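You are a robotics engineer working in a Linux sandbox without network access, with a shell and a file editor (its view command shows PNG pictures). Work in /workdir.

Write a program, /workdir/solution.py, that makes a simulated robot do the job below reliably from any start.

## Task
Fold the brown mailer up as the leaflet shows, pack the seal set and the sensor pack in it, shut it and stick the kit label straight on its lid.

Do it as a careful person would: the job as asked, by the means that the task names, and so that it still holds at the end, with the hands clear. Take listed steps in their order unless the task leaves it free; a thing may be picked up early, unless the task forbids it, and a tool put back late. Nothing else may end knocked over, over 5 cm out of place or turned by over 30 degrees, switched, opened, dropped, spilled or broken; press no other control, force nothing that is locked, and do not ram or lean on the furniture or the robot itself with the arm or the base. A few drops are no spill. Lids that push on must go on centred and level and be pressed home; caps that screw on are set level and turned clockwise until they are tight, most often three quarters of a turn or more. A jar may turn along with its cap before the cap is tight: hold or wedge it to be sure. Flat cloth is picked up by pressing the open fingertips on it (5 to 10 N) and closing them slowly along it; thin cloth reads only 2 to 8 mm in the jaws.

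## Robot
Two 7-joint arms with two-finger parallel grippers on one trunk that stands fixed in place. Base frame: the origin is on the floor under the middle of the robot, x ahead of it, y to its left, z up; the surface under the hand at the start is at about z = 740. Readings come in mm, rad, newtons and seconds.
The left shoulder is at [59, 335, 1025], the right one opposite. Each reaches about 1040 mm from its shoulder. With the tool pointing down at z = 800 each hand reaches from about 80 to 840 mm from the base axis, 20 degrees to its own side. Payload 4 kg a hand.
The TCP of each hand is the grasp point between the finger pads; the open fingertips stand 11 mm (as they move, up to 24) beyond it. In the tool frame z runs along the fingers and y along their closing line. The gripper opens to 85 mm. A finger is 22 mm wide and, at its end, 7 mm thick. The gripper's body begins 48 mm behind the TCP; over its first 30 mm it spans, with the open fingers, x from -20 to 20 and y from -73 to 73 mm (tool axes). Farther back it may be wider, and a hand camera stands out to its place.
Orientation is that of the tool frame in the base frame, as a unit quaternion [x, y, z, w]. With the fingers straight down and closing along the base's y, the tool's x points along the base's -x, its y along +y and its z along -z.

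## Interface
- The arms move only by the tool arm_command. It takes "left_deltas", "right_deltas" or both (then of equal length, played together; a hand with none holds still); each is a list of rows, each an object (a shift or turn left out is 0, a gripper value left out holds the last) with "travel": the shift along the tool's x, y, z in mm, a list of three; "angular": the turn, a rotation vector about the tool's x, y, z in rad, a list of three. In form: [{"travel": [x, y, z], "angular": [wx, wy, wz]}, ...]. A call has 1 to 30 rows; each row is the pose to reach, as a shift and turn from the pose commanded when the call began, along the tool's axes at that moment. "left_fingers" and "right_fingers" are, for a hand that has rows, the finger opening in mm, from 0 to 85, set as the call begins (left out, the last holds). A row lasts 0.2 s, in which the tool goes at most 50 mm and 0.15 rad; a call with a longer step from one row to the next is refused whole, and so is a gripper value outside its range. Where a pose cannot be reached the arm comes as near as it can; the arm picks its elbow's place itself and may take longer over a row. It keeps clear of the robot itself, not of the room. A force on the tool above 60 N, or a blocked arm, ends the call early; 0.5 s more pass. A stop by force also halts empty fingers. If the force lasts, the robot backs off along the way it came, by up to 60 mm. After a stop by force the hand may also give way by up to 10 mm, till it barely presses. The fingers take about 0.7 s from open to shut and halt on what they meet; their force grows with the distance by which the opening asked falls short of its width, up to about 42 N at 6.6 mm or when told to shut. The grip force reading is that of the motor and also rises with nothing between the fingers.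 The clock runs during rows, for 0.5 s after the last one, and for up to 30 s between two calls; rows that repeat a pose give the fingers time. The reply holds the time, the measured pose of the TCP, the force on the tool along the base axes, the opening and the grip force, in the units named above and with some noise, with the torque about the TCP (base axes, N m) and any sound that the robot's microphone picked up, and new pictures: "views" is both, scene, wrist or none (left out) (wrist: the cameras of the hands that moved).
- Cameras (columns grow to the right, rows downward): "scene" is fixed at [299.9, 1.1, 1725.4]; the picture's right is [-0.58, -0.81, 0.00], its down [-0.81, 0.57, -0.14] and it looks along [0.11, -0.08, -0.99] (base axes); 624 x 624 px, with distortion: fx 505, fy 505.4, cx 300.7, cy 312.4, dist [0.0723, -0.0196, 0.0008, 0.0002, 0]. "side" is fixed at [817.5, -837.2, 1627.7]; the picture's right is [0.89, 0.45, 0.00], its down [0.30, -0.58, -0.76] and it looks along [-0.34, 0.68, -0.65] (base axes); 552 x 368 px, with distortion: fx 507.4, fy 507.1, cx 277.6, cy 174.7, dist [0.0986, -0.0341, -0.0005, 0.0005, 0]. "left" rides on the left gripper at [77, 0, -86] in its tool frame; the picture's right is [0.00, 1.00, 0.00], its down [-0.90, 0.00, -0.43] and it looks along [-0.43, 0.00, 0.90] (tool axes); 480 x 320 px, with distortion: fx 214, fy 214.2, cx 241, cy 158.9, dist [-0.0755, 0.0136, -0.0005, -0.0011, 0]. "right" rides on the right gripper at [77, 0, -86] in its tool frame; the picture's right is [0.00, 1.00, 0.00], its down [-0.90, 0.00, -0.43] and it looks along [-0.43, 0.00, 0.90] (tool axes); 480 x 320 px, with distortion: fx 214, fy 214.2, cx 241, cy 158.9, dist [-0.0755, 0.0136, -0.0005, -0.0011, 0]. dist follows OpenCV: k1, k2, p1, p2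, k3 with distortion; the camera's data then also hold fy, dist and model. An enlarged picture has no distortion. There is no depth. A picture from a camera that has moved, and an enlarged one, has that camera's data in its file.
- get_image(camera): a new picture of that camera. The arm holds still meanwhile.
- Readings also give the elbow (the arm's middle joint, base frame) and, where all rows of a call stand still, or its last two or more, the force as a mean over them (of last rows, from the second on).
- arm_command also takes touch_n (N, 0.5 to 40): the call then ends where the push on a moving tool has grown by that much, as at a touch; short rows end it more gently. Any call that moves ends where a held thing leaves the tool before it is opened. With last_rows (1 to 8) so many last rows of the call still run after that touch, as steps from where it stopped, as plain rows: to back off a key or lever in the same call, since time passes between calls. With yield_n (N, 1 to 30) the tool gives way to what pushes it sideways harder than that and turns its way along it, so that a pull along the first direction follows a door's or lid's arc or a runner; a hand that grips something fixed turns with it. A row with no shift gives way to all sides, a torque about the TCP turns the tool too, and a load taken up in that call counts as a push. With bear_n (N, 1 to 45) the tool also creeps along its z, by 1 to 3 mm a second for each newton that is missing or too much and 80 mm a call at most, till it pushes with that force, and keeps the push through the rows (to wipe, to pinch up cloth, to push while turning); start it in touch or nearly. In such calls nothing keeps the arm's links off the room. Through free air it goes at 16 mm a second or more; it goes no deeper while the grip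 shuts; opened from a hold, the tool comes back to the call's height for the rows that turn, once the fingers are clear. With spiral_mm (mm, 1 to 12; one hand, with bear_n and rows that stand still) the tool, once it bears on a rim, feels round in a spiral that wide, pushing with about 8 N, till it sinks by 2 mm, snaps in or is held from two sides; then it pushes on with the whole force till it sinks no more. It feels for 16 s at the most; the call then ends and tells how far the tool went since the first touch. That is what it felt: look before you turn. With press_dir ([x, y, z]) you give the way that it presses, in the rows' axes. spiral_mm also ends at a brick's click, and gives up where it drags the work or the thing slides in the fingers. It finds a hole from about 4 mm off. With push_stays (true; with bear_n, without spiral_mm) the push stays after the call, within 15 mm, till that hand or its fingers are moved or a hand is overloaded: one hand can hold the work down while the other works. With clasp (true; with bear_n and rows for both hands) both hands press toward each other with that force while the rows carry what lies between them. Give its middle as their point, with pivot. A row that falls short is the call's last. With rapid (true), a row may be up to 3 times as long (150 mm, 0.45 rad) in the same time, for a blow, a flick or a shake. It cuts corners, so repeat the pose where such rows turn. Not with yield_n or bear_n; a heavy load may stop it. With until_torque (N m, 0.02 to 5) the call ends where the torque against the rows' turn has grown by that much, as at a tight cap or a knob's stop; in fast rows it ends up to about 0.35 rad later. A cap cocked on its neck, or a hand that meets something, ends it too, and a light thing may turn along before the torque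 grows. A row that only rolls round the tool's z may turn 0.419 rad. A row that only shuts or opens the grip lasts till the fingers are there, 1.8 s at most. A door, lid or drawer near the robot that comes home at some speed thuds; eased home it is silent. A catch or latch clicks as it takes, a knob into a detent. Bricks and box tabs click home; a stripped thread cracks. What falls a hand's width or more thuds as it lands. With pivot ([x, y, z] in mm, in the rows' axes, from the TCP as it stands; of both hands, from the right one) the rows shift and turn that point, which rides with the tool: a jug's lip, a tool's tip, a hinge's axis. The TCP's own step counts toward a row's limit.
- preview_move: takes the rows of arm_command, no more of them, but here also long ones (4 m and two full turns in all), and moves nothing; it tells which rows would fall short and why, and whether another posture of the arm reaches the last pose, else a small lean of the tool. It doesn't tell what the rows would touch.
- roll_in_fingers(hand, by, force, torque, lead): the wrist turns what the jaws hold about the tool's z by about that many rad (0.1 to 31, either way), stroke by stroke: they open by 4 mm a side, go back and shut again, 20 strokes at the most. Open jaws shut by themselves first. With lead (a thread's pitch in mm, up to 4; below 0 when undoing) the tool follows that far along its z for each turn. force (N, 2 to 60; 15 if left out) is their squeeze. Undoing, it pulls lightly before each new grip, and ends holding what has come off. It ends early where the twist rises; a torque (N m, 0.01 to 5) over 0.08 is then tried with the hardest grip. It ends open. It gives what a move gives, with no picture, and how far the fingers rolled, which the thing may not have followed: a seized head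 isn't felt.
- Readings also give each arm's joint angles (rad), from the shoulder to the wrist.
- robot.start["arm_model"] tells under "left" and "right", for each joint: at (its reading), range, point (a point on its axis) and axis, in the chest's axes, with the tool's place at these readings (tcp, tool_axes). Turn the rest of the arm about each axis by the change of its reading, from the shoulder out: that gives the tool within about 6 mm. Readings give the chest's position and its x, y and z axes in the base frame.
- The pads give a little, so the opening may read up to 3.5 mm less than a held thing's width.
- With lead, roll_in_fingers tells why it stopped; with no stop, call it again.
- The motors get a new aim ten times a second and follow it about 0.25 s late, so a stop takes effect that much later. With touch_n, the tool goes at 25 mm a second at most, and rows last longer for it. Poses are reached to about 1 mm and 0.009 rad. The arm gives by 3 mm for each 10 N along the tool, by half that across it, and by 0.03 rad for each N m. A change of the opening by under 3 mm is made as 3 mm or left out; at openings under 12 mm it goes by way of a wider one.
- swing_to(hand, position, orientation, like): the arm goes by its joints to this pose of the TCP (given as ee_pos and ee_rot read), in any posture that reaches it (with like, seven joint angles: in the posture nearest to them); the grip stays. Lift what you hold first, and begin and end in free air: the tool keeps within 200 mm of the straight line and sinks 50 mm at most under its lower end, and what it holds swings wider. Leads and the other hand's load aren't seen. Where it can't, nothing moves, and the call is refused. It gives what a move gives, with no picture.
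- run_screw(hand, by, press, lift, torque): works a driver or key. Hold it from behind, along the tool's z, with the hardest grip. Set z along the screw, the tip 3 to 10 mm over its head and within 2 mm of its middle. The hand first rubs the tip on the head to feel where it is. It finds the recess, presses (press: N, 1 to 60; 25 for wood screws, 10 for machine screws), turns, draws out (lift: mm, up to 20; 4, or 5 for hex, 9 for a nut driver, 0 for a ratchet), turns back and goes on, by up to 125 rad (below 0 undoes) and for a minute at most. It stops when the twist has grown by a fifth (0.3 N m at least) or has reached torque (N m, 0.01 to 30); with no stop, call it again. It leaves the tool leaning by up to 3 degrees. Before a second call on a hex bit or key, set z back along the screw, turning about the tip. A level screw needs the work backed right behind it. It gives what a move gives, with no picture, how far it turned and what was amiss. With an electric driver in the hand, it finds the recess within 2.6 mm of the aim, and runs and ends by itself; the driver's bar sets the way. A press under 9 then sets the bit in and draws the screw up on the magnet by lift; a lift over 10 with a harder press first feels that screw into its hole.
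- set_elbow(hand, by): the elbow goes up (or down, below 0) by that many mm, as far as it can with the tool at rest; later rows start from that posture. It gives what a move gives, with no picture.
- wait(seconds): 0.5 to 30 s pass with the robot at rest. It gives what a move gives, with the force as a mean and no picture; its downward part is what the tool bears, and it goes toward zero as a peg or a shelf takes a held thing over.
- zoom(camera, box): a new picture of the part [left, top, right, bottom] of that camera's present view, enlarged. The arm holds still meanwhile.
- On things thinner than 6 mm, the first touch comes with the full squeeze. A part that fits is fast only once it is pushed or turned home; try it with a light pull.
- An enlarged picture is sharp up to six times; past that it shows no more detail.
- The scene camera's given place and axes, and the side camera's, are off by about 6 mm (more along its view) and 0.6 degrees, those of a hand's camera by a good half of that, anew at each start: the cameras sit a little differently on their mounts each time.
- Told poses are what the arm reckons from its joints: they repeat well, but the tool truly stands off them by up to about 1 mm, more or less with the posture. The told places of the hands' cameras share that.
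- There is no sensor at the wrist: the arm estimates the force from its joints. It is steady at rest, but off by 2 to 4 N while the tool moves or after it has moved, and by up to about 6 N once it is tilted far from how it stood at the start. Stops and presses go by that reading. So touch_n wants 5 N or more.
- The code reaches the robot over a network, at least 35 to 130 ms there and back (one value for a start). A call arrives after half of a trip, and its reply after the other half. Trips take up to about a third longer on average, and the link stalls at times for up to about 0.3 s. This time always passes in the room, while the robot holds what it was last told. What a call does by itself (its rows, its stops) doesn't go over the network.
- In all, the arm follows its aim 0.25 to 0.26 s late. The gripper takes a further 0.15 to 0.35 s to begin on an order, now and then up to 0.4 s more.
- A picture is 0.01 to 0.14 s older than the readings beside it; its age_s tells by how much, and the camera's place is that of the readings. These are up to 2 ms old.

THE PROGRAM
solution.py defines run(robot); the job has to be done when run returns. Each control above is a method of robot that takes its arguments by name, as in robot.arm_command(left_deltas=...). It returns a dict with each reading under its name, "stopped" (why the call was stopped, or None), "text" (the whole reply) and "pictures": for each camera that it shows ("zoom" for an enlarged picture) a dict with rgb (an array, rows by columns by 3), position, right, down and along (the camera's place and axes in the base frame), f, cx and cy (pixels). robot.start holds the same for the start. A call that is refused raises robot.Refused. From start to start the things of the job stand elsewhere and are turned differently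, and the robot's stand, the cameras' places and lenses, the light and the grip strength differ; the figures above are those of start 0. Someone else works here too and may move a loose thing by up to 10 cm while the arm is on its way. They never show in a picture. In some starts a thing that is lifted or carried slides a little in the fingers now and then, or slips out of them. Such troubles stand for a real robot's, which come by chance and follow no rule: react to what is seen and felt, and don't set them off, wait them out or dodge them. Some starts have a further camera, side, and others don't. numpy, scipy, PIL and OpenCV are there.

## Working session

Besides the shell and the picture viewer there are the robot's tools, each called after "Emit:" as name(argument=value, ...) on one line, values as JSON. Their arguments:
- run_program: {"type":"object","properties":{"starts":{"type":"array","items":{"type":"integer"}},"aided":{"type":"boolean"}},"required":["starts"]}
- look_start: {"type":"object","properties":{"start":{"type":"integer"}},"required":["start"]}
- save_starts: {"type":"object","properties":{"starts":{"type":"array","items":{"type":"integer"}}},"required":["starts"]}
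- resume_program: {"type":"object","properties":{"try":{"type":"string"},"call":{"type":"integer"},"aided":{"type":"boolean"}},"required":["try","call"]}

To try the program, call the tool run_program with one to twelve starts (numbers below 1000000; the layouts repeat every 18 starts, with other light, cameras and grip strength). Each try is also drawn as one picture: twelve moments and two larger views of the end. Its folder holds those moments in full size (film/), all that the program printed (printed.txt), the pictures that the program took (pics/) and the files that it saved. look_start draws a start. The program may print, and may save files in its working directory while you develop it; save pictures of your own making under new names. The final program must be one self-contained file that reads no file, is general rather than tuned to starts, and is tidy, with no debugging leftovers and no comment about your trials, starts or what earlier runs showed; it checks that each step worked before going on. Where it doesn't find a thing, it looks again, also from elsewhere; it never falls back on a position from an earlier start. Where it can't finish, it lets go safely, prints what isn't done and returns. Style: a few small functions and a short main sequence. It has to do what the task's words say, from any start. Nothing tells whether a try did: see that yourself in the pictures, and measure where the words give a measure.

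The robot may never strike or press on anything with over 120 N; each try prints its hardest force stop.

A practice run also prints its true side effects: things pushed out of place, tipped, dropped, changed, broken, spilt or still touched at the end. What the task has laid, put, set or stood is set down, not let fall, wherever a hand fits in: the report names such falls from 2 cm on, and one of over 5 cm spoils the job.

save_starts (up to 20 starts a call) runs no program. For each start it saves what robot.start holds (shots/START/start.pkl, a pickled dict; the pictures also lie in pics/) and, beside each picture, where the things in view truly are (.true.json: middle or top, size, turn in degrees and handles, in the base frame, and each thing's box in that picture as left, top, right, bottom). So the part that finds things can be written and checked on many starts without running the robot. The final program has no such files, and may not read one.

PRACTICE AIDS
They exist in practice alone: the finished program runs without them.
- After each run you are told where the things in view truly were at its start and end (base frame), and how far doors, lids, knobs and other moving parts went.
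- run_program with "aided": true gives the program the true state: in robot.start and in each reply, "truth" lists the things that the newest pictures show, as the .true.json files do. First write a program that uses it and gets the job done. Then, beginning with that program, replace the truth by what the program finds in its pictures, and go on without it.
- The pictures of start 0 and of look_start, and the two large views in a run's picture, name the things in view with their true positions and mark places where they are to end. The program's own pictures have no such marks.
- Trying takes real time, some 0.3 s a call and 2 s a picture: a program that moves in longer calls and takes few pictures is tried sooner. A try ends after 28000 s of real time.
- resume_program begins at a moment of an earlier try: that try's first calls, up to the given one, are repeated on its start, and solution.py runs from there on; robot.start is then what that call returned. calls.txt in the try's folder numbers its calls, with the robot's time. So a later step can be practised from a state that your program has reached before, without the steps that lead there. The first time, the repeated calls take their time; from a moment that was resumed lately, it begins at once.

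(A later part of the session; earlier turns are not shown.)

```bash
cd /workdir/dev; cat p/a_core.py p/b_shapes.py
```

```text
"""Folds the brown mailer, packs the seal set and the sensor pack, shuts it and sticks the kit label on.

Lengths are in mm and angles in degrees. The mailer's frame has its origin under the middle of
the base panel, u to the right, v toward the lid and z up.
"""
import re
from contextlib import suppress

import cv2
import numpy as np
from scipy.ndimage import distance_transform_edt
from scipy.optimize import least_squares
from scipy.spatial.transform import Rotation

TABLE = 740.0
CARD = 2.8
LEFT, RIGHT = -1, 1
NAME = {LEFT: "left", RIGHT: "right"}
U, V, UP = np.eye(3)


class Failed(Exception):
    """A step could not be done."""


class Bumped(Failed):
    """A hand ran into something."""


# ---------------------------------------------------------------- geometry

def vec(*parts):
    return np.array(parts, float)


def sin(degrees):
    return np.sin(np.radians(degrees))


def cos(degrees):
    return np.cos(np.radians(degrees))


def wrap(degrees, period=360):
    """The same angle, within half a period of zero."""
    return (degrees + period / 2) % period - period / 2


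def turn(axis, degrees):
    return Rotation.from_rotvec(axis * np.radians(degrees)).as_matrix()


def steps(first, last, step):
    """Even steps, none longer than step, with both ends."""
    return np.linspace(first, last, int(np.ceil(abs(last - first) / step)) + 1)


def arc(hinge, outward, radius, angle):
    """A point that has swung up about a level hinge."""
    return hinge + radius * (outward * cos(angle) + UP * sin(angle))


def finger_reach(opening):
    """How far the fingertips stand beyond the TCP."""
    return np.sqrt(57.5 ** 2 - (opening / 2 - 5.5) ** 2) - 33


def attitude(side, heading=0, out=0, back=0):
    """Tool axes for a hand that points down. heading turns the camera from the lid's side
    outward; out and back lean the wrist outward and toward the lid."""
    down = np.array([V, U, -UP]).T
    return turn(U, -back) @ turn(V, side * out) @ turn(UP, -side * heading) @ down


def lowest(tool, opening=0):
    """How far the lowest corner of the fingertips is under their middle."""
    return 11 * abs(tool[2, 0]) + (opening / 2 + 7) * abs(tool[2, 1])


class Frame:
    """A frame on the table: x, y and the direction of its u axis."""

    def __init__(self, x, y, yaw=-90):
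        self.x, self.y, self.yaw = x, y, yaw
        self.origin = vec(x, y, TABLE)
        self.axes = turn(UP, yaw)

    def world(self, points):
        return self.origin + np.asarray(points, float) @ self.axes.T

    def local(self, points):
        return (np.asarray(points, float) - self.origin) @ self.axes

    def shifted(self, by, turned=0):
        return Frame(*self.world(by)[:2], self.yaw + turned)

    def distance(self, other):
        return np.hypot(self.x - other.x, self.y - other.y)

    def pose(self, point, tool, opening=0, finger=None):
        """The TCP pose that puts the middle of the fingertips at a point or, with a direction
        given as finger, the inner tip edge of the finger on that side."""
        offset = vec(0, 0, finger_reach(opening))
        if finger is not None:
            offset[1] = np.sign(tool[:, 1] @ finger) * opening / 2
        return self.world(point - tool @ offset), self.axes @ tool


MIDDLE = Frame(480, 0)


# ---------------------------------------------------------------- shapes of the things

def rectangle(half_width, length, first=0):
    return [(-half_width, first), (half_width, first), (half_width, length), (-half_width, length)]


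def slab(outline, bottom, top):
    """The corners of a convex body with an outline in u and v."""
    return np.array([(u, v, z) for u, v in outline for z in (bottom, top)], float)


EAR = [(2, 0), (2, 42.5), (6, 46.5), (38, 46.5), (53, 21), (54.5, 0)]
WING = [(0.5, 0), (6.5, 16), (13, 25), (20.5, 32), (37, 43.5), (45, 47.5), (74.5, 47.5), (92, 0)]
TUCK = [(-72, 0), (72, 0), (72, 30), (65, 44), (50, 50), (-50, 50), (-65, 44), (-72, 30)]

# name: (parent, direction from the parent, distance of the crease, outline along and from the crease)
PANELS = {"front": ("base", -V, 51.5, rectangle(85, 56)),
          "back": ("base", V, 51.5, rectangle(85, 57)),
          "lid": ("back", V, 57, rectangle(77, 99.7)),
          "tuck": ("lid", V, 99.7, TUCK)}
for way, word in NAME.items():
    PANELS.update({f"{word} front ear": ("front", way * U, 85, EAR),
                   f"{word} back ear": ("back", way * U, 85, EAR),
                   f"{word} wing": ("lid", way * U, 77, WING),
                   f"{word} outer": ("base", way * U, 88, rectangle(52.5, 57)),
                   f"{word} top": (f"{word} outer", V, 57, rectangle(48, 7)),
                   f"{word} inner": (f"{word} top", V, 7, [(-48, 0), (48, 0), (45.5, 54.5), (-45.5, 54.5)])})


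def locked_sides(folds):
    return [folds.get(f"{name} inner", 0) > 90 for name in NAME.values()]


def mailer_shape(folds):
    """The mailer's panels as convex bodies, with its creases folded by these angles."""
    placed = {"base": (UP * CARD / 2, np.eye(3))}
    bodies = [slab(rectangle(88, 51.5, -51.5), 0, 56 if all(locked_sides(folds)) else CARD)]
    for name, (parent, outward, distance, outline) in PANELS.items():
        origin, axes = placed[parent]
        c, s = cos(folds.get(name, 0)), sin(folds.get(name, 0))
        origin = origin + axes @ outward * distance
        axes = axes @ np.array([abs(outward[[1, 0, 2]]), c * outward + s * UP, c * UP - s * outward]).T
        placed[name] = origin, axes
        bodies.append(origin + slab(outline, -CARD / 2, CARD / 2) @ axes.T)
    return bodies


class Thing:
    """A thing to find: its kind of surface, the colour that marks it, the least part of it that shows
    as that kind, the most of its rim that may, and convex bodies. The first body is the thing itself,
    long along v; the others are joined to it."""

    def __init__(self, name, kind, mark, fill, spill, *bodies):
        self.name, self.kind, self.mark, self.fill, self.spill, self.bodies = name, kind, mark, fill, spill, bodies
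        self.width = np.ptp(bodies[0][:, 0])
        self.top = bodies[0][:, 2].max()


SEAL_SET = Thing("seal set", "pack", "blue", 0.45, 0.35, slab(rectangle(25, 35, -35), 0, 16))
SENSOR_PACK = Thing("sensor pack", "pack", "yellow", 0.45, 0.35, slab(rectangle(20, 40, -40), 0, 17))
LABEL = Thing("kit label", "white", "white", 0.7, 0.04, slab(rectangle(26, 36, -36), 75, 75),
              slab(rectangle(33, 70, 3.5), 74, 74), slab(rectangle(29, 155, 80), 74, 100))
HELD_LABEL = Thing("kit label", "white", "white", 0.5, 0.3,
                   vec((-25, -36, 58), (-25, 36, 58), (25, 36, 74), (25, -36, 74)))
STUCK_LABEL = Thing("kit label", "white", "white", 0.5, 0.3, slab(rectangle(26, 36, -36), 59, 59))
DISPENSER = slab(rectangle(45, 170, -38), 0, 0)
```

```bash
cd /workdir/dev; cat p/c_view.py p/d_arms.py
```

```text
# ---------------------------------------------------------------- seeing

def ramp(value, zero, one):
    """A soft threshold."""
    return np.clip((value - zero) / (one - zero), 0, 1)


def sort_colours(rgb):
    """How much each pixel looks like each kind of surface, judged against the table's green."""
    red, green, blue = cv2.split(np.log(cv2.GaussianBlur(rgb.astype(np.float32), (0, 0), 0.7) + 3))
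    table = (red - green < -0.12) & (blue - green < 0.05) & (green > 3.7)
    if not table.any():
        raise Failed("the table is not in view")
    warm, cool, light = (tone - np.median(tone[table]) for tone in (red - green, blue - green, green))
    blue, pale = ramp(cool - warm, 0.15, 0.45), ramp(light, 0.15, 0.3)
    yellow = ramp(cool, -0.15, -0.3) * ramp(warm + cool, 0.1, -0.02) * ramp(light, -1.2, -0.8)
    brown = ramp(warm - cool, 0.27, 0.45) * (1 - yellow)
    return {"table": ramp(warm, 0.22, 0.1) * ramp(abs(cool), 0.25, 0.12) * ramp(light, -0.75, -0.5),
            "card": brown * ramp(light, -1.6, -1.3) * ramp(light, 0.4, 0.25),
            "white": ramp(warm, 0.08, 0.16) * ramp(warm - cool, 0.45, 0.3) * ramp(light, 0.1, 0.35),
            "pack": np.max([blue, yellow, pale * ramp(warm, 0.08, 0.16)], 0), "blue": blue, "yellow": yellow}


def project(picture, rays):
    """The column and row at which each ray, in the camera's axes, shows in a picture."""
    x, y = np.moveaxis(rays[..., :2] / np.maximum(rays[..., 2:], 1), -1, 0)
    k1, k2, p1, p2, k3 = picture.get("dist", np.zeros(5))
    r2 = np.minimum(x * x + y * y, 3)
    bend = 1 + r2 * (k1 + r2 * (k2 + r2 * k3))
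    column = picture["cx"] + picture["f"] * (x * bend + 2 * p1 * x * y + p2 * (r2 + 2 * x * x))
    row = picture["cy"] + picture.get("fy", picture["f"]) * (y * bend + 2 * p2 * x * y + p1 * (r2 + 2 * y * y))
    return np.float32(column), np.float32(row)


class View:
    """A picture laid out flat, as seen from above, on a level square of this radius about a point."""

    def __init__(self, picture, eye, axes, centre, radius, cell):
        self.eye, self.axes, self.level, self.cell = eye, axes, centre[2], cell
        ticks = np.arange(-radius, radius, cell)
        self.corner = centre[:2] - radius
        grid = centre + np.dstack([*np.meshgrid(ticks, ticks), np.zeros((len(ticks),) * 2)])
        maps = project(picture, (grid - eye) @ axes)
        self.seen = {kind: cv2.remap(share, *maps, cv2.INTER_LINEAR)
                     for kind, share in sort_colours(picture["rgb"]).items()}
        self.shown = cv2.remap(np.ones(picture["rgb"].shape[:2], np.float32), *maps, cv2.INTER_LINEAR)

    def contrast(self, kind):
        """Positive on that kind of surface, negative on what it may lie on and zero on the rest."""
        return self.seen[kind] - self.seen["table"] - (kind != "card") * self.seen["card"]

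    def outlines(self, frame, bodies):
        """The outline of each convex body in the view, in x and y."""
        for body in bodies:
            rays = frame.world(body) - self.eye
            flat = self.eye[:2] + rays[:, :2] * (self.level - self.eye[2]) / rays[:, 2:]
            yield flat[cv2.convexHull(flat.astype(np.float32), returnPoints=False)[:, 0]]

    def paint(self, frame, bodies):
        """A mask of where a thing shows."""
        mask = np.zeros_like(self.seen["table"])
        for outline in self.outlines(frame, bodies):
            cv2.fillConvexPoly(mask, np.int32((outline - self.corner) / self.cell * 16), 1, shift=4)
        return mask

    def cover(self, frame, bodies, margin):
        """A mask of where a thing shows, with a margin round it."""
        return distance_transform_edt(self.paint(frame, bodies) == 0) * self.cell <= margin

    def share(self, kind, frame, bodies):
        """The part of a thing's outline, as far as it is in view, that is filled with that kind of surface."""
        mask = self.paint(frame, bodies) * self.shown
        return (self.seen[kind] * mask).sum() / max(mask.sum(), 1)

    def search(self, kind, mark, bodies, yaws):
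        """Where in the view, close to its mark's colour, a thing stands out best from a rim round it."""
        middle = self.corner + len(self.seen["table"]) * self.cell / 2
        shrink = lambda image: cv2.resize(image, None, fx=1 / 2, fy=1 / 2, interpolation=cv2.INTER_AREA)
        near = distance_transform_edt(self.seen[mark] < 0.5) * self.cell < 30
        contrast, best = shrink(near * (self.contrast(kind) + (kind != mark) * self.seen[mark])), (-np.inf, None)
        disc = cv2.getStructuringElement(cv2.MORPH_ELLIPSE, (int(10 / self.cell) * 2 + 1,) * 2)
        for yaw in yaws:
            mask = self.paint(Frame(*middle, yaw), bodies)
            pattern = shrink(2 * mask - cv2.dilate(mask, disc))
            x, y, width, height = cv2.boundingRect(np.uint8(pattern != 0))
            scores = cv2.matchTemplate(contrast, pattern[y:y + height, x:x + width], cv2.TM_CCORR)
            _, score, _, at = cv2.minMaxLoc(scores)
            if score > best[0]:
                best = score, Frame(*(middle + (vec(*at) - (x, y)) * 2 * self.cell), yaw)
        return best[1]

    def edges(self, kind, frame, bodies, within):
        """Points near a thing's outline at which its surface borders on the background."""
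        contrast, near = self.contrast(kind), np.ones((int(3 / self.cell) * 2 + 3,) * 2)
        mask = np.uint8(contrast > 0.05)
        border = (mask > cv2.erode(mask, np.ones((2, 2)))) | (mask < cv2.dilate(mask, np.ones((2, 2))))
        border &= (cv2.dilate(contrast, near) > 0.6) & (cv2.erode(contrast, near) < -0.6)
        points = self.corner + (np.argwhere(border)[:, ::-1] - 0.5) * self.cell
        points = points[::len(points) // 600 + 1]
        return points[abs(self.gaps(points, frame, bodies)) < within]

    def gaps(self, points, frame, bodies):
        """How far each point lies outside a thing's outline."""
        gaps = []
        for outline in self.outlines(frame, bodies):
            normals = (np.roll(outline, -1, 0) - outline) @ [[0, -1], [1, 0]]
            normals /= np.linalg.norm(normals, axis=1, keepdims=True) + 1e-9
            gaps.append((points @ normals.T - (outline * normals).sum(1)).max(1))
        return np.min(gaps, 0)


def solve(misses, spreads, tolerances=(4, 1)):
    """The small changes, each about as wide as its spread, that best explain the misses (mm)."""
    changes = np.zeros(len(spreads))
    for tolerance in tolerances:
        def residuals(trial):
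            miss = misses(trial * spreads) / tolerance
            return np.r_[0.5 * np.sign(miss) * np.sqrt(np.log1p(miss ** 2)), trial]
        changes = least_squares(residuals, changes, ftol=1e-4, max_nfev=12).x
    return changes * spreads


def fit(views, kind, frame, shape, count=0):
    """Lays a thing's outline on the edges seen. shape gives its bodies for count changes of angle."""
    edges = [view.edges(kind, frame, shape(np.zeros(count)), 10) for view in views]

    def misses(changes):
        moved, bodies = frame.shifted(changes[:3] * (1, 1, 0), changes[2]), shape(changes[3:])
        return np.concatenate([view.gaps(points, moved, bodies) for view, points in zip(views, edges)])
    changes = solve(misses, np.r_[10, 10, 5, [5] * count])
    return frame.shifted(changes[:3] * (1, 1, 0), changes[2]), changes[3:]


class Eyes:
    """Takes pictures, knowing how each camera sits off its given place."""

    def __init__(self, robot):
        self.robot = robot
        self.errors = {camera: np.zeros(6) for camera in ("scene", *NAME.values())}

    def mount(self, picture, error):
        """The camera's true place and axes."""
        axes = np.array([picture[axis] for axis in ("right", "down", "along")]).T
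        return picture["position"] + axes @ error[:3], axes @ Rotation.from_rotvec(error[3:6]).as_matrix()

    def take(self, camera, centre=None, radius=None):
        """A picture; the scene camera's is enlarged if a part of the table is named."""
        if camera != "scene" or centre is None:
            return dict(self.robot.get_image(camera=camera)["pictures"][camera], camera=camera)
        whole = self.robot.start["pictures"]["scene"]
        eye, axes = self.mount(whole, self.errors[camera])
        right, down, along = (centre - eye) @ axes
        corners = (vec(right, down) + [[-radius], [radius]]) * whole["f"] / along + (whole["cx"], whole["cy"])
        box = np.clip(corners, 0, whole["rgb"].shape[1::-1]).astype(int).ravel().tolist()
        if min(box[2] - box[0], box[3] - box[1]) < 20:
            return self.take(camera)
        return dict(self.robot.zoom(camera=camera, box=box)["pictures"]["zoom"], camera=camera)

    def lay(self, picture, centre, radius):
        return View(picture, *self.mount(picture, self.errors[picture["camera"]]), centre, radius, radius / 260)

    def calibrate(self, pictures, box):
        """Learns the cameras' errors from pictures of the flat mailer taken from several sides.
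        Tells whether the cameras then agree on it."""
        blank, cameras = mailer_shape({}), list(self.errors)
        views, edges = [self.lay(picture, box.world(60 * V), 260) for picture in pictures], []
        for picture, view in zip(pictures, views):
            rough = self.lay(picture, box.origin, 390).search("card", "card", blank, [box.yaw])
            edges.append(view.edges("card", fit([view], "card", rough, lambda _: blank)[0], blank, 5))

        def misses(changes):
            frame, found = box.shifted(changes[:3] * (1, 1, 0), changes[2]), []
            for picture, view, points in zip(pictures, views, edges):
                error = changes[3:].reshape(3, 7)[cameras.index(picture["camera"])]
                eye, axes = self.mount(picture, error)
                rays = (np.c_[points, [TABLE] * len(points)] - view.eye) @ view.axes @ axes.T
                flat = eye[:2] + rays[:, :2] * (TABLE - eye[2]) / rays[:, 2:]
                found.append(view.gaps(flat, frame, blank) - error[6])
            return np.concatenate(found)
        hand = [2.5] * 3 + [0.004] * 3 + [0.5]
        changes = solve(misses, np.r_[20, 20, 3, 6, 6, 12, [0.008] * 3, 0.5, hand, hand], (16, 4, 1))
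        self.errors = dict(zip(cameras, changes[3:].reshape(3, 7)[:, :6]))
        owners, good = np.repeat([one["camera"] for one in pictures], list(map(len, edges))), abs(misses(changes)) < 2
        return all(good[owners == camera].sum() > max(0.75 * (owners == camera).sum(), 100) for camera in cameras)

    def find(self, thing, pictures, near, radius):
        """Where a pack or the label is, by the picture that shows it best, or None."""
        found, level = [(0, None)], thing.top * UP
        for picture in pictures:
            wide = self.lay(picture, near.world(level), radius)
            place = wide.search(thing.kind, thing.mark, thing.bodies, range(-175, 0, 5))
            view = self.lay(picture, place.world(level), 130)
            place = fit([view], thing.kind, place, lambda _: thing.bodies[:2])[0]
            rim = view.cover(place, thing.bodies[:1], 12) & ~view.cover(place, thing.bodies, 4)
            table, card, spilt = (view.seen[kind][rim].mean() for kind in ("table", "card", thing.kind))
            filled, marked = (view.share(kind, place, thing.bodies) for kind in (thing.kind, thing.mark))
            if filled > thing.fill and marked > 0.03 and spilt < thing.spill and table + card > 0.5:
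                x, y = (view.edges(thing.kind, place, thing.bodies[:1], 2.5) - place.origin[:2]).T
                found.append((len(np.unique(np.degrees(np.arctan2(y, x)) // 10)) / 36, place))
        outline_seen, place = max(found, key=lambda one: one[0])
        return place if outline_seen > 0.3 else None


class Mailer:
    """What is known of the mailer: its frame, the angles of its creases and the half to pack next."""

    def __init__(self, eyes, frame):
        self.eyes, self.frame, self.folds, self.free_half = eyes, frame, {}, RIGHT

    def expect(self, angle, *creases):
        self.folds.update(dict.fromkeys(creases, angle))

    def scan(self, views, crease):
        """The angle of a crease at which the outline covers most card and least table."""
        def score(angle):
            bodies = mailer_shape({**self.folds, crease: angle})
            covered = sum((view.paint(self.frame, bodies) * view.contrast("card")).sum() for view in views)
            return covered - 3 * abs(angle - self.folds.get(crease, 0))
        self.folds[crease] = max(range(-40 if crease == "lid" else 0, 125, 5), key=score)

    def look(self, *doubtful, hands=(), held=False):
        """Finds the mailer anew, and the angles of the doubtful creases. Returns its frame.
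        A mailer that is held can't have gone far and isn't searched for."""
        for _ in range(3):
            before, centre = self.frame, self.frame.world(45 * V)
            pictures = [self.eyes.take(camera, centre, 260) for camera in ["scene"] + [NAME[side] for side in hands]]
            wide = self.eyes.lay(pictures[0], before.origin, 390)
            views = [self.eyes.lay(picture, centre, 260) for picture in pictures]
            for _ in range(1 + bool(doubtful)):
                if not held:
                    self.frame = wide.search("card", "card", mailer_shape(self.folds), before.yaw + steps(-45, 45, 3))
                for crease in doubtful:
                    self.scan(views, crease)
            if self.frame.distance(before) < 40:
                break
        springy = {"lid"} if any(locked_sides(self.folds)) else {"front", "back", "lid"}
        loose = sorted({*doubtful} | springy & {*self.folds})
        refolded = lambda by: {**self.folds, **{crease: self.folds[crease] + b for crease, b in zip(loose, by)}}
        self.frame, by = fit(views, "card", self.frame, lambda by: mailer_shape(refolded(by)), len(loose))
        self.folds = refolded(by)
        return self.frame


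# ---------------------------------------------------------------- moving

class Arms:
    """Moves both hands through absolute poses, each a position and the tool's axes."""

    def __init__(self, robot):
        self.robot, self.reply, self.clicked = robot, robot.start, False
        self.aim = {side: self.pose(side) for side in NAME}

    def read(self, side, what):
        return np.array(self.reply[f"{NAME[side]}_{what}"], float)

    def pose(self, side):
        return self.read(side, "ee_pos"), Rotation.from_quat(self.read(side, "ee_rot")).as_matrix()

    def tip(self, side, finger=None):
        """The middle of the fingertips, or the inner tip edge of the finger in that direction."""
        position, axes = self.pose(side)
        opening = max(float(self.read(side, "grip_width")), 0)
        across = 0 if finger is None else np.sign(axes[:, 1] @ finger) * opening / 2
        return position + axes @ vec(0, across, finger_reach(opening))

    def rows(self, side, poses, step):
        """The way through the poses, cut into rows."""
        rows, (p0, r0) = [], self.aim[side]
        for p, r in poses if isinstance(poses, list) else [poses]:
            swing = Rotation.from_matrix(r0.T @ r).as_rotvec()
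            count = int(np.ceil(max(np.linalg.norm(p - p0) / step, np.linalg.norm(swing) / 0.13, 1e-6)))
            for share in np.arange(1, count + 1) / count:
                rows.append((p0 + share * (p - p0), r0 @ Rotation.from_rotvec(share * swing).as_matrix()))
            p0, r0 = p, r
        return rows

    def deltas(self, side, rows):
        p0, r0 = self.aim[side]
        return [{"travel": (r0.T @ (p - p0)).tolist(), "angular": Rotation.from_matrix(r0.T @ r).as_rotvec().tolist()}
                for p, r in rows]

    def move(self, paths, step=35, fingers=None, carrying=False, **options):
        """Plays {side: pose or list of poses}, with fingers as {side: opening}. False if it ended
        early. Unless it is carrying something, card that slips from the jaws doesn't end it."""
        rows = {side: self.rows(side, poses, step) for side, poses in paths.items()}
        count = max(map(len, rows.values()))
        rows = {side: path + path[-1:] * (count - len(path)) for side, path in rows.items()}
        call = {NAME[side] + "_deltas": self.deltas(side, path[:30]) for side, path in rows.items()}
        call.update({NAME[side] + "_fingers": float(opening) for side, opening in (fingers or {}).items()})
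        self.reply = self.robot.arm_command(**call, **options)
        self.clicked |= "click" in self.reply["text"]
        short = self.reply["stopped"] or "out of reach" in self.reply["text"]
        for side, path in rows.items():
            self.aim[side] = self.pose(side) if short or "bear_n" in options else path[:30][-1]
        if self.reply["stopped"]:
            self.aim = {side: self.pose(side) for side in NAME}
            if re.search("passed its limit|blocked", self.reply["text"]):
                raise Bumped("a hand ran into something")
        slipped = re.search(r"in row (\d+).*held thing left", self.reply["text"])
        if slipped and not carrying:
            done = min(int(slipped[1]), count - 1)
        elif short or count <= 30:
            return not short
        else:
            done = 30
        return self.move({side: path[done:] for side, path in rows.items()}, step, None, carrying, **options)

    def grip(self, side, opening, rows=5):
        """Sets the jaws with the hand at rest; returns the width that they come to."""
        self.move({side: [self.aim[side]] * rows}, fingers={side: opening})
        return float(self.read(side, "grip_width"))

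    def bear(self, side, force):
        """Presses straight down and stays so."""
        down = self.aim[side][1].T @ -UP
        self.move({side: [self.aim[side]] * 8}, bear_n=force, push_stays=True, press_dir=down.tolist())

    def rise(self, by, *sides):
        self.move({side: (self.aim[side][0] + by * UP, self.aim[side][1]) for side in sides})

    def swing(self, side, pose):
        """Goes to a pose in the posture that leaves the wrist most room."""
        position, orientation = pose[0].tolist(), Rotation.from_matrix(pose[1]).as_quat().tolist()
        self.reply = self.robot.swing_to(hand=NAME[side], position=position, orientation=orientation,
                                         like=[0, 0.4, 0, 1.7, 0, 1.1, 0])
        self.aim[side] = self.pose(side) if self.reply["stopped"] else pose

    def relax(self, poses, **options):
        """Shifts the hands as they are turned, then swings them. A wrist that has got bent
        the wrong way is straightened first."""
        self.move({side: (pose[0], self.aim[side][1]) for side, pose in poses.items()}, **options)
        for side, pose in poses.items():
            try:
                self.swing(side, pose)
            except self.robot.Refused:
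                straight = MIDDLE.pose(vec(side * 330, 130, 380), attitude(side, 0, 0, -55))
                self.move({side: straight})
                self.swing(side, straight)
                self.swing(side, pose)


def spare_reach(side, pose):
    """How far the wrist is, for a pose, from being too near to its shoulder or too far."""
    distance = np.linalg.norm(pose[0] - 310 * pose[1][:, 2] - (59, -335 * side, 1025))
    return min(distance - 250, 730 - distance)


def park(arms, box, *sides):
    """Takes hands, or both, out of the way beside the mailer, where their cameras see it."""
    arms.relax({side: box.pose(vec(side * 260, 0, 200), attitude(side, 0, 20)) for side in sides or NAME})


def get_ready(arms):
    """Both hands high beside the work, with their cameras looking back at it."""
    poses = {side: MIDDLE.pose(vec(side * 290, -30, 290), attitude(side)) for side in NAME}
    arms.relax(poses, fingers={LEFT: 0, RIGHT: 0})


def let_go(arms):
    """Sets down a pack that is held, opens both hands and lifts them clear."""
    for side in NAME:
        width, (position, axes) = float(arms.read(side, "grip_width")), arms.aim[side]
        with suppress(Bumped):
            if width > 30 and arms.read(side, "grip_force") > 15:
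                arms.move({side: (position - (arms.tip(side)[2] - TABLE) * UP, axes)}, step=5, touch_n=10)
            arms.grip(side, min(width + 25, 85))
    with suppress(Bumped):
        arms.rise(130, LEFT, RIGHT)


def insist(what, step, arms, *arguments):
    """Repeats a step until it tells that it has worked."""
    for _ in range(5):
        try:
            if step(arms, *arguments):
                return
        except (Bumped, arms.robot.Refused):
            let_go(arms)
            get_ready(arms)
    raise Failed(f"could not {what}")
```

```bash
cd /workdir/dev; cat p/e_room.py p/f_walls.py
```

```text
# ---------------------------------------------------------------- making room

def find_blank(eyes, picture):
    """The frame of the flat mailer, or None."""
    view, blank = eyes.lay(picture, MIDDLE.origin, 650), mailer_shape({})
    box = fit([view], "card", view.search("card", "card", blank, range(0, 360, 5)), lambda _: blank)[0]
    return box if view.share("card", box, blank) > 0.4 and view.share("table", box, blank) < 0.1 else None


def survey(arms, eyes):
    """Looks from three places, calibrates the cameras and returns the mailer and the pictures."""
    for _ in range(3):
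        pictures = []
        for u, heading in ((170, 90), (250, 45), (330, 0)):
            arms.move({side: MIDDLE.pose(vec(side * u, -30, 250), attitude(side, heading)) for side in NAME})
            arms.move(arms.aim)
            pictures += [eyes.take(camera) for camera in eyes.errors]
        first, box = find_blank(eyes, pictures[0]), find_blank(eyes, pictures[-3])
        if box and (first is None or first.distance(box) < 15):
            close = [picture for picture in pictures if picture["camera"] != "scene"]
            if eyes.calibrate(close + [eyes.take("scene", box.world(60 * V), 260)], box):
                return Mailer(eyes, box), pictures
    raise Failed("could not find the mailer")


def look_around(arms, eyes, thing, side):
    """Finds a thing wherever it is, looking from one place after another."""
    for u, v, heading, back in ((330, 20, 0, -20), (450, 80, 30, 0), (330, -30, 30, 0), (450, -130, 30, 0),
                                (200, 60, 30, 0)):
        arms.move({side: [MIDDLE.pose(vec(side * u, v, 280), attitude(side, heading, 0, back))] * 2})
        place = eyes.find(thing, [eyes.take("scene"), eyes.take(NAME[side])], MIDDLE, 650)
        if place:
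            return place
    raise Failed(f"could not find the {thing.name}")


class Table:
    """A map of what is not free table. The mailer and the packs, which will be moved, are left out."""

    def __init__(self, eyes, pictures, movable, label):
        views = [eyes.lay(picture, MIDDLE.origin, 650) for picture in pictures]
        self.view = views[0]
        self.view.eye = MIDDLE.world(1e6 * UP)
        free = np.max([view.seen["table"] for view in views] + [self.view.cover(*one, 15) for one in movable], 0)
        self.taken = cv2.morphologyEx(np.float32(free < 0.5), cv2.MORPH_OPEN, np.ones((5, 5)))
        self.take(label, [DISPENSER])

    def take(self, frame, bodies, margin=0):
        self.taken = np.maximum(self.taken, self.view.cover(frame, bodies, margin))

    def room(self, x_best, y_best, x_least, *areas):
        """The nearest place, square to the robot, at which these areas lie on free table."""
        bodies = [slab([(u, v) for u in area[:2] for v in area[2:]], 0, 0) for area in areas]
        blocked = cv2.filter2D(self.taken, -1, self.view.paint(MIDDLE, bodies)) * self.view.cell ** 2
        x, y = self.view.corner[:, None, None] + np.indices(blocked.shape)[::-1] * self.view.cell
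        best = np.argmin(blocked / 4 + np.hypot(x - x_best, y - y_best) + 4 * np.maximum(x_least - x, 0))
        return Frame(x.flat[best], y.flat[best])


# Where the mailer is to lie for each part of the job: the x and y that suit the arms best, the least x,
# and the areas (from u to u, from v to v) that the card covers or the hands sweep low over.
FLAT = (-225, 225, -62, 62), (-140, 140, -62, 200), (-85, 85, 0, 272)
PLACES = {"turn": (405, 100, 330, (-160, 160, -170, 290), (-230, 230, -100, 220)),
          "front": (405, 100, 330, *FLAT, (-140, 140, -145, 0)),
          "back": (405, 100, 310, *FLAT, (-85, 85, 0, 302), (0, 300, -50, 50)),
          "ears": (405, 100, 385, (-230, 330, -62, 190)),
          "side": (440, 100, 425, (-230, 330, -62, 110)),
          "box": (455, 0, 440, (-225, 175, -62, 110)),
          "lid": (435, 100, 425, (-150, 285, -62, 187))}


def drag(arms, mailer, goal):
    """Slides the mailer to a place with the fingertips of both hands, stroke by stroke."""
    pivot, spread = (0 * V, 160) if mailer.folds else (45 * V, 88)
    tools = {side: attitude(side, 0, 8) for side in NAME}
    for _ in range(14):
        box = mailer.look()
        by = wrap(goal.yaw - box.yaw)
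        if box.distance(goal) < 9 and abs(by) < 3:
            return True
        by, shift = np.clip(1.3 * by, -60, 60), 1.25 * (goal.world(pivot) - box.world(pivot))
        heading = box.yaw + by / 2 if mailer.folds else -90

        def hand(side, share, z):
            frame = Frame(*(box.world(pivot) + min(1.5 * share, 1) * shift)[:2], heading + by * (share - 0.5))
            return frame.pose(vec(side * spread, 0, z + lowest(tools[side])), tools[side])

        def follow(*moments, **options):
            return arms.move({side: [hand(side, *moment) for moment in moments] for side in NAME}, **options)
        follow((0, 130), (0, 30), fingers={LEFT: 0, RIGHT: 0})
        if mailer.look().distance(box) < 15:
            stroke = [(share, -2) for share in steps(0, 1, 0.08)]
            if follow((0, 10), (0, 5), (0, 1), *stroke, (1, 1), (1, 5), step=12):
                mailer.frame = Frame(*(box.world(pivot) + 0.7 * shift)[:2], box.yaw + 0.7 * by).shifted(-pivot)
        arms.rise(120, LEFT, RIGHT)
        park(arms, Frame(440, np.clip(mailer.frame.y, -60, 130)))
    raise Failed("could not bring the mailer to its place")


def hand_side(place):
    """Of a pack's two frames, the one that suits the left wrist."""
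    return Frame(place.x, place.y, wrap(place.yaw + 60, 180) - 60)


def over_pack(place, pack, z, lean):
    """The left hand with its jaws across a pack and its fingertips at a height."""
    return place.pose(z * UP, attitude(LEFT, 0, 0, lean), pack.width)


def close_in(arms, eyes, pack, place, lean, opening):
    """Brings the left hand over a pack, following it if it has moved. Returns where it lies, or None."""
    for _ in range(3):
        aim = hand_side(place)
        arms.move({LEFT: [over_pack(aim, pack, z, lean) for z in (150, 80, 80)]}, fingers={LEFT: opening})
        place = eyes.find(pack, [eyes.take("left")], aim, 150)
        if place and place.distance(aim) < 25 and abs(wrap(place.yaw - aim.yaw, 180)) < 15:
            return Frame(place.x, place.y, aim.yaw + wrap(place.yaw - aim.yaw, 180))
        arms.rise(70, LEFT)
        if place is None:
            break
    return None


def pick(arms, eyes, pack, place, lean, depth, play=25):
    """Grips a pack across its width with the left hand, with the fingertips at this height.
    Returns where it lay, or None if it wasn't caught."""
    place = close_in(arms, eyes, pack, place, lean, pack.width + play)
    if place is None:
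        return None
    at = lambda z: over_pack(place, pack, z, lean)
    arms.move({LEFT: [at(80), at(32)]}, step=20)
    astride_it = arms.move({LEFT: at(depth)}, step=5, touch_n=12)
    if astride_it and abs(arms.grip(LEFT, pack.width - 5, 6) - pack.width + 1) < 3:
        return place
    arms.grip(LEFT, pack.width + play)
    arms.move({LEFT: at(150)})
    return None


def set_aside(arms, eyes, pack, spot):
    """Tells whether a pack lies square at a spot beside the work; if not, carries it there, low over the table."""
    place = hand_side(look_around(arms, eyes, pack, LEFT))
    if place.distance(spot) < 25 and abs(wrap(place.yaw - spot.yaw, 180)) < 15:
        return True
    reach = lambda frame, lean: spare_reach(LEFT, over_pack(frame, pack, 10, lean))
    lean = max((0, -12, 12, -24, 24), key=lambda lean: min(reach(place, lean), reach(spot, lean), 60))
    depth = 4 + 11 * abs(sin(lean))
    place = pick(arms, eyes, pack, place, lean, depth)
    if place:
        way = [over_pack(frame, pack, depth + z, lean) for frame, z in ((place, 36), (spot, 36), (spot, 12))]
        if arms.move({LEFT: way}, step=22, carrying=True):
            arms.move({LEFT: over_pack(spot, pack, depth, lean)}, step=5, carrying=True, touch_n=12)
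        arms.grip(LEFT, pack.width + 20, 4)
        arms.rise(130, LEFT)
    return False


def make_room(arms, eyes):
    """Plans where to work and moves the packs out of the way. Returns the mailer and the places."""
    mailer, pictures = survey(arms, eyes)
    find = lambda thing, side: eyes.find(thing, pictures[-6:], MIDDLE, 650) or look_around(arms, eyes, thing, side)
    packs = {pack: find(pack, LEFT) for pack in (SEAL_SET, SENSOR_PACK)}
    box, blank, label = mailer.look(), mailer_shape({}), find(LABEL, RIGHT)
    table = Table(eyes, pictures, [(box, blank)] + [(packs[pack], pack.bodies) for pack in packs], label)
    places = {name: table.room(*needs) for name, needs in PLACES.items()}
    if abs(wrap(box.yaw + 90)) < 50:
        places["turn"] = places["front"]
    for place in (box, *places.values()):
        table.take(place, [slab(rectangle(215, 260, -110), 0, 0)], 10)
    for pack, other in ((SEAL_SET, SENSOR_PACK), (SENSOR_PACK, SEAL_SET)):
        spare = table.taken
        table.take(packs[other], other.bodies)
        packs[pack] = table.room(540, 380, 510, (-70, 70, -60, 60))
        table.taken = spare
        insist(f"set the {pack.name} aside", set_aside, arms, eyes, pack, packs[pack])
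    return mailer, dict(places, label=label)


# ---------------------------------------------------------------- folding the walls

FRONT, BACK = -1, 1
END = {FRONT: "front", BACK: "back"}


def hold_down(arms, mailer, side, point, tool, opening=0):
    """Pins the mailer to the table with one hand."""
    at = lambda z: mailer.frame.pose(point + (z + lowest(tool, opening)) * UP, tool, opening)
    arms.move({side: [at(110), at(30)]}, fingers={side: opening})
    mailer.look()
    arms.move({side: [at(30), at(CARD + 0.5)]}, step=10)
    arms.bear(side, 30)


def hold_side(arms, mailer, side):
    """Pins the mailer by one of its flat sides."""
    hold_down(arms, mailer, side, side * 168 * U, attitude(side, 90, 16), 75)


def withdraw(arms, mailer, *sides):
    arms.rise(110, *sides)
    park(arms, mailer.frame, *sides)


def lift_edge(arms, box, side, tool, opening, edge, outward, length, bite, angle):
    """Bites into a flat panel's edge with one fingertip and swings it up about its crease."""
    at = lambda point: box.pose(point, tool, opening, outward)
    edge = edge + (7 * abs(tool[2, 1]) - 2) * UP
    arms.move({side: [at(edge + 10 * outward + 70 * UP), at(edge + 10 * outward + 5 * UP)]}, fingers={side: opening})
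    arms.move({side: [at(edge + 9 * outward), at(edge - bite * outward)]}, step=3)
    felt = (box.local(arms.tip(side, box.axes @ outward)) - edge) @ outward
    hinge = edge + (felt - length) * outward
    clear = arc(hinge, outward, length + 22, angle - 8)
    angles = np.r_[steps(0, 400 / length, 100 / length), steps(600 / length, angle, 4)]
    arms.move({side: [at(arc(hinge, outward, length - 0.75 * bite, a)) for a in angles]})
    arms.move({side: [at(clear), at(clear + 25 * UP)]})


def fold_front(arms, mailer, place):
    """Folds the front wall far over, so that it springs back upright."""
    drag(arms, mailer, place)
    hold_down(arms, mailer, LEFT, vec(5, 24, 0), attitude(LEFT, 0, 25, 10))
    if mailer.folds.get("front", 0) < 15:
        arms.move({RIGHT: mailer.frame.pose(vec(70, -100, 110), attitude(RIGHT, 90))})
        lift_edge(arms, mailer.frame, RIGHT, attitude(RIGHT, 90, 0, -8), 44, vec(30, -107.6, 0), -V, 56, 15, 72)
        mailer.expect(33, "front")
    box, hinge = mailer.look(), vec(50, -51.5, CARD / 2)
    at = lambda point, lean=-8: box.pose(point, attitude(RIGHT, 90, 10, lean))
    over = [at(arc(hinge, -V, np.interp(a, (20, 90), (48, 44)), a), np.interp(a, (70, 150), (-8, -25)))
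            for a in steps(20, 170, 7)]
    arms.move({RIGHT: [at(vec(50, -124, 85)), at(vec(50, -122, 9))]}, fingers={RIGHT: 0})
    arms.move({RIGHT: [at(vec(50, -108, 9))] + over}, step=8)
    arms.move({RIGHT: over[:4:-2] + [at(vec(50, -95, 100))]})
    withdraw(arms, mailer, LEFT, RIGHT)
    mailer.expect(82, "front")
    mailer.expect(-35, "left front ear", "right front ear")
    mailer.look("front", hands=NAME)
    return mailer.folds["front"] > 65


def lift_back(arms, mailer):
    """Lifts the back wall, with the lid and the tuck, a little way by the tuck's edge."""
    box = mailer.frame
    arms.move({LEFT: box.pose(vec(-40, 180, 130), attitude(LEFT, 90))}, fingers={LEFT: 60})
    lift_edge(arms, box, LEFT, attitude(LEFT, 90, 0, 6), 60, vec(20, 258, 0), V, 206.5, 10, 90)
    arms.move({LEFT: box.pose(vec(-200, 130, 220), attitude(LEFT, 90, 15))})
    mailer.look("back", hands=[LEFT])
    return mailer.folds["back"] > 15


def push_back_over(arms, box):
    """Gets behind the lifted lid and pushes it over, working down to the back wall."""
    def at(angle, radius):
        point = arc(vec(20, 48.5, CARD / 2), V, radius, angle) + np.interp(angle, (100, 150), (10, 0)) * V
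        return box.pose(point, attitude(LEFT, 90, 0, np.interp(angle, (35, 95), (0, 25))))
    over = [at(a, np.interp(a, (95, 105, 115, 130), (186, 150, 100, 58))) for a in steps(15, 174, 3)]
    arms.move({LEFT: [at(60, 240), at(35, 235), at(15, 222)]}, fingers={LEFT: 0})
    arms.move({LEFT: over + over[-1:] * 2}, step=15)
    arms.move({LEFT: over[:14:-2] + [at(65, 240), box.pose(vec(-190, 110, 220), attitude(LEFT, 45, 25))]})


def fold_back(arms, mailer, place):
    """Folds the back wall far over, so that it springs back upright."""
    drag(arms, mailer, place)
    hold_side(arms, mailer, RIGHT)
    if mailer.folds.get("back", 0) > 15 or any(lift_back(arms, mailer) for _ in range(3)):
        push_back_over(arms, mailer.frame)
        mailer.expect(86, "back")
        mailer.expect(10, "lid")
        mailer.expect(-25, "left back ear", "right back ear")
    withdraw(arms, mailer, RIGHT)
    park(arms, mailer.frame, LEFT)
    mailer.look("back", hands=NAME)
    return mailer.folds["back"] > 70


def fold_ear(arms, box, side, end):
    """Sweeps an ear inward and presses it to its wall, so that it springs back square."""
    def at(u, inside, z=14):
        out = 50 if end == BACK else np.interp(u, (62, 112), (50, 35))
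        back = np.interp(inside, (-50, 0), (8, 0)) if end == BACK else np.interp(inside, (-20, 30), (15, 0))
        return box.pose(vec(side * u, end * (51.5 - inside), z), attitude(side, 0, out, back))

    def press(inside, lean):
        return box.pose(vec(side * 60, end * (51.5 - inside), 14), attitude(side, 0, 50, -end * lean))
    middle = 52 + 6 * end
    arms.move({side: [at(180, -60, 120), at(145, -60, 46), at(112, -60)]}, fingers={side: 0})
    arms.move({side: [at(112, 0), at(108, 26), at(85, 32), at(62, 32), press(22, 10), press(13, 15)]}, step=10)
    arms.move({side: [press(24, 8), at(62, 34), at(62, middle, 20), at(135, middle, 80), at(180, 52, 120)]})


def fold_ears(arms, mailer, place, side):
    """Folds both ears of one side in, while the other hand pins the other side."""
    drag(arms, mailer, place)
    hold_side(arms, mailer, -side)
    ears = [f"{NAME[side]} {name} ear" for name in END.values()]
    for end, ear in zip(END, ears):
        if mailer.folds[ear] < 50:
            fold_ear(arms, mailer.look(), side, end)
            mailer.expect(87, ear)
    withdraw(arms, mailer, LEFT, RIGHT)
    mailer.look("front", "back", "lid", *ears, hands=NAME)
    return min(mailer.folds[ear] for ear in ears) >= 50


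def square_walls(arms, mailer, place):
    """Pushes the front and back walls, which folding the ears has bent outward, upright again."""
    drag(arms, mailer, place)
    hold_side(arms, mailer, RIGHT)
    for end, angle in ((BACK, 82), (FRONT, 90)):
        box, wall = mailer.look(), 65 + 42 / np.tan(np.radians(angle))
        at = lambda u, gap, z: box.pose(vec(-u, end * (wall + gap), z), attitude(LEFT, 0, 48, 10))
        way_in = [at(175, 45, 110), at(135, 45, 60), at(70, 45, 42)]
        arms.move({LEFT: way_in}, fingers={LEFT: 0})
        arms.move({LEFT: at(70, 0, 42)}, step=8)
        arms.move({LEFT: way_in[::-1]})
    withdraw(arms, mailer, LEFT, RIGHT)
    mailer.look("front", "back", hands=NAME)
    return min(mailer.folds["front"], mailer.folds["back"]) > 72


# ---------------------------------------------------------------- rolling the sides

def grip_front(arms, mailer, place, side):
    """Takes the mailer by its front wall, slides it to a place and holds it there."""
    tool = attitude(side, 90, 20)
    at = lambda frame, u, z: frame.pose(vec(side * u, -51.5, z), tool)
    box = mailer.look()
    arms.move({side: [box.pose(vec(side * 150, -80, 130), tool), at(box, 65, 100)]}, fingers={side: 50})
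    box = mailer.look()
    arms.move({side: [at(box, 65, 100), at(box, 48, 70), at(box, 34, 30)]}, step=15)
    arms.grip(side, 0.5, 6)
    arms.move({side: [at(place, 34, 30)] + [at(place, 34, 26)] * 2}, step=12)
    mailer.frame = place


def free_front(arms, box, side):
    tool = attitude(side, 90, 20)
    arms.move({side: [(arms.aim[side][0] + 3 * UP, arms.aim[side][1])] * 4}, fingers={side: 30})
    arms.move({side: [box.pose(vec(side * 50, -55, 75), tool), box.pose(vec(side * 150, -80, 130), tool)]})
    park(arms, box, side)


def bring(arms, mailer, place):
    """Returns the frame of the open mailer, after sliding it to its place if it isn't there."""
    box = mailer.look(hands=NAME)
    if box.distance(place) > 25 or abs(wrap(box.yaw - place.yaw)) > 8:
        side = RIGHT if box.y + place.y > 0 else LEFT
        grip_front(arms, mailer, place, side)
        free_front(arms, place, side)
        mailer.look(hands=NAME)
    return mailer.frame


def beside(box, side, s, z, opening, finger, out, back):
    """Puts the outer finger (1) or the inner one (-1) at s outside the side wall's crease."""
    point = vec(side * (88 + s), -18, z + CARD / 2)
    return box.pose(point, attitude(side, 0, out, back), opening, finger * side * U)


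def curl_side(arms, mailer, side):
    """Lifts a flat side by its edge, pinches the inner wall and pulls the outer one upright by it."""
    box, name = mailer.look(held=True), NAME[side]
    at = lambda s, z, opening, out=14, back=0: beside(box, side, s, z, opening, 1, out, back)

    def raised(angle, opening=CARD):
        inner = np.interp(angle, (8, 90), (76, 102))
        s, z = 61 * cos(angle) + 22 * cos(inner) + 1.5, 61 * sin(angle) + 22 * sin(inner)
        return at(s, z, opening, 90 - inner, -18)
    arms.move({side: box.pose(vec(side * 200, -26, 110), attitude(side, 0, 14))})
    lift_edge(arms, box, side, attitude(side, 0, 8), 44, vec(side * 206.5, -25, 0), side * U, 60, 8, 40)
    arms.move({side: [at(128, 40, 46), at(126, 2, 46)]}, fingers={side: 46})
    arms.move({side: [at(52 + 61.5 * cos(a), max(61.5 * sin(a) - 19, 1.5), 46) for a in steps(15, 75, 5)]}, step=6)
    for opening in (24, 0.5):
        arms.move({side: [raised(8, opening)] * 5}, fingers={side: opening})
    arms.move({side: [raised(a) for a in steps(8, 92, 5)]}, step=8)
    arms.move({side: [raised(80)]}, step=8)
    arms.grip(side, 24, 4)
    arms.move({side: [at(45, 100, 24, 14, -18), at(60, 130, 24, 14, -12)]}, step=15)
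    park(arms, box, side)
    mailer.expect(45, f"{name} outer")
    mailer.expect(15, f"{name} top", f"{name} inner")
    mailer.look(f"{name} outer", hands=[side], held=True)
    return mailer.folds[f"{name} outer"] > 25


def over_wall(box, side, v, z, back, opening):
    """Jaws astride a side wall."""
    return box.pose(vec(side * min(84.6, 93 - opening / 2), v, z), attitude(side, 0, 0, back), opening)


def press_tab(arms, box, side):
    """Squeezes the inner wall to the outer one and presses on their top with the palm, till the tab clicks."""
    at = lambda z, opening=9: {side: [over_wall(box, side, 22, z, -40, opening)] * 3}
    arms.move(at(22))
    arms.grip(side, 8.5)
    with suppress(Bumped):
        for z in (16, 10, 5, *steps(2, -15, 2.5)):
            if not arms.move(at(z)) or arms.clicked or arms.read(side, "force")[2] > 52:
                break
    arms.move(at(22))
    arms.move(at(22, 20), fingers={side: 20})
    return arms.clicked


def lock_side(arms, mailer, side):
    """Tips the inner wall over the ears and locks it."""
    box, arms.clicked = mailer.frame, False
    push = lambda s, z, out=15, opening=47, back=-17: beside(box, side, s, z, opening, -1, out, back)
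    arms.move({side: [push(98, 125, back=-5), push(98, 66, back=-5)]}, fingers={side: 47})
    over = [push(45, 78, back=-12), push(0, 88), push(-25, 82), push(-38, 68), push(-41, 55), push(-42, 44, 0)]
    arms.move({side: over}, step=8)
    for opening, z in ((35, 37), (22, 30)):
        arms.move({side: [push(1.5 - opening, z, 0, opening)] * 4}, fingers={side: opening})
    if arms.read(side, "grip_width") > 32:
        arms.grip(side, 70)
        arms.rise(90, side)
        return False
    arms.move({side: [over_wall(box, side, -5, 32, -25, 20), over_wall(box, side, 22, 30, -40, 20)]}, step=10)
    locked = any(press_tab(arms, box, side) for _ in range(3))
    clear = box.pose(vec(side * 85, 0, 130), attitude(side, 0, 6, -25))
    arms.move({side: [over_wall(box, side, 10, 75, -30, 9), clear]})
    return locked


def lean_lid_back(arms, box, side):
    """Bends the lid back a little, out of the way of the other side and of the packs."""
    at = lambda v: box.pose(vec(side * 60, v, 130), attitude(side, 0, 10, -35))
    arms.move({side: [at(0), at(74), at(74), at(0)]}, fingers={side: 0}, step=12)


def roll_side(arms, mailer, place, side):
    """Rolls a side over the ears and locks it, while the other hand holds the front wall."""
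    name = NAME[side]
    grip_front(arms, mailer, place, -side)
    raised = mailer.folds.get(f"{name} outer", 0) > 25 or any(curl_side(arms, mailer, side) for _ in range(3))
    locked = raised and lock_side(arms, mailer, side)
    if locked:
        lean_lid_back(arms, mailer.frame, side)
        mailer.folds.update({f"{name} outer": 90, f"{name} top": 81, f"{name} inner": 98}, lid=0)
        mailer.expect(89, "front", "back", f"{name} front ear", f"{name} back ear")
    park(arms, mailer.frame, side)
    free_front(arms, mailer.frame, -side)
    mailer.look(*[] if locked else [f"{name} outer"], hands=NAME)
    return locked
```

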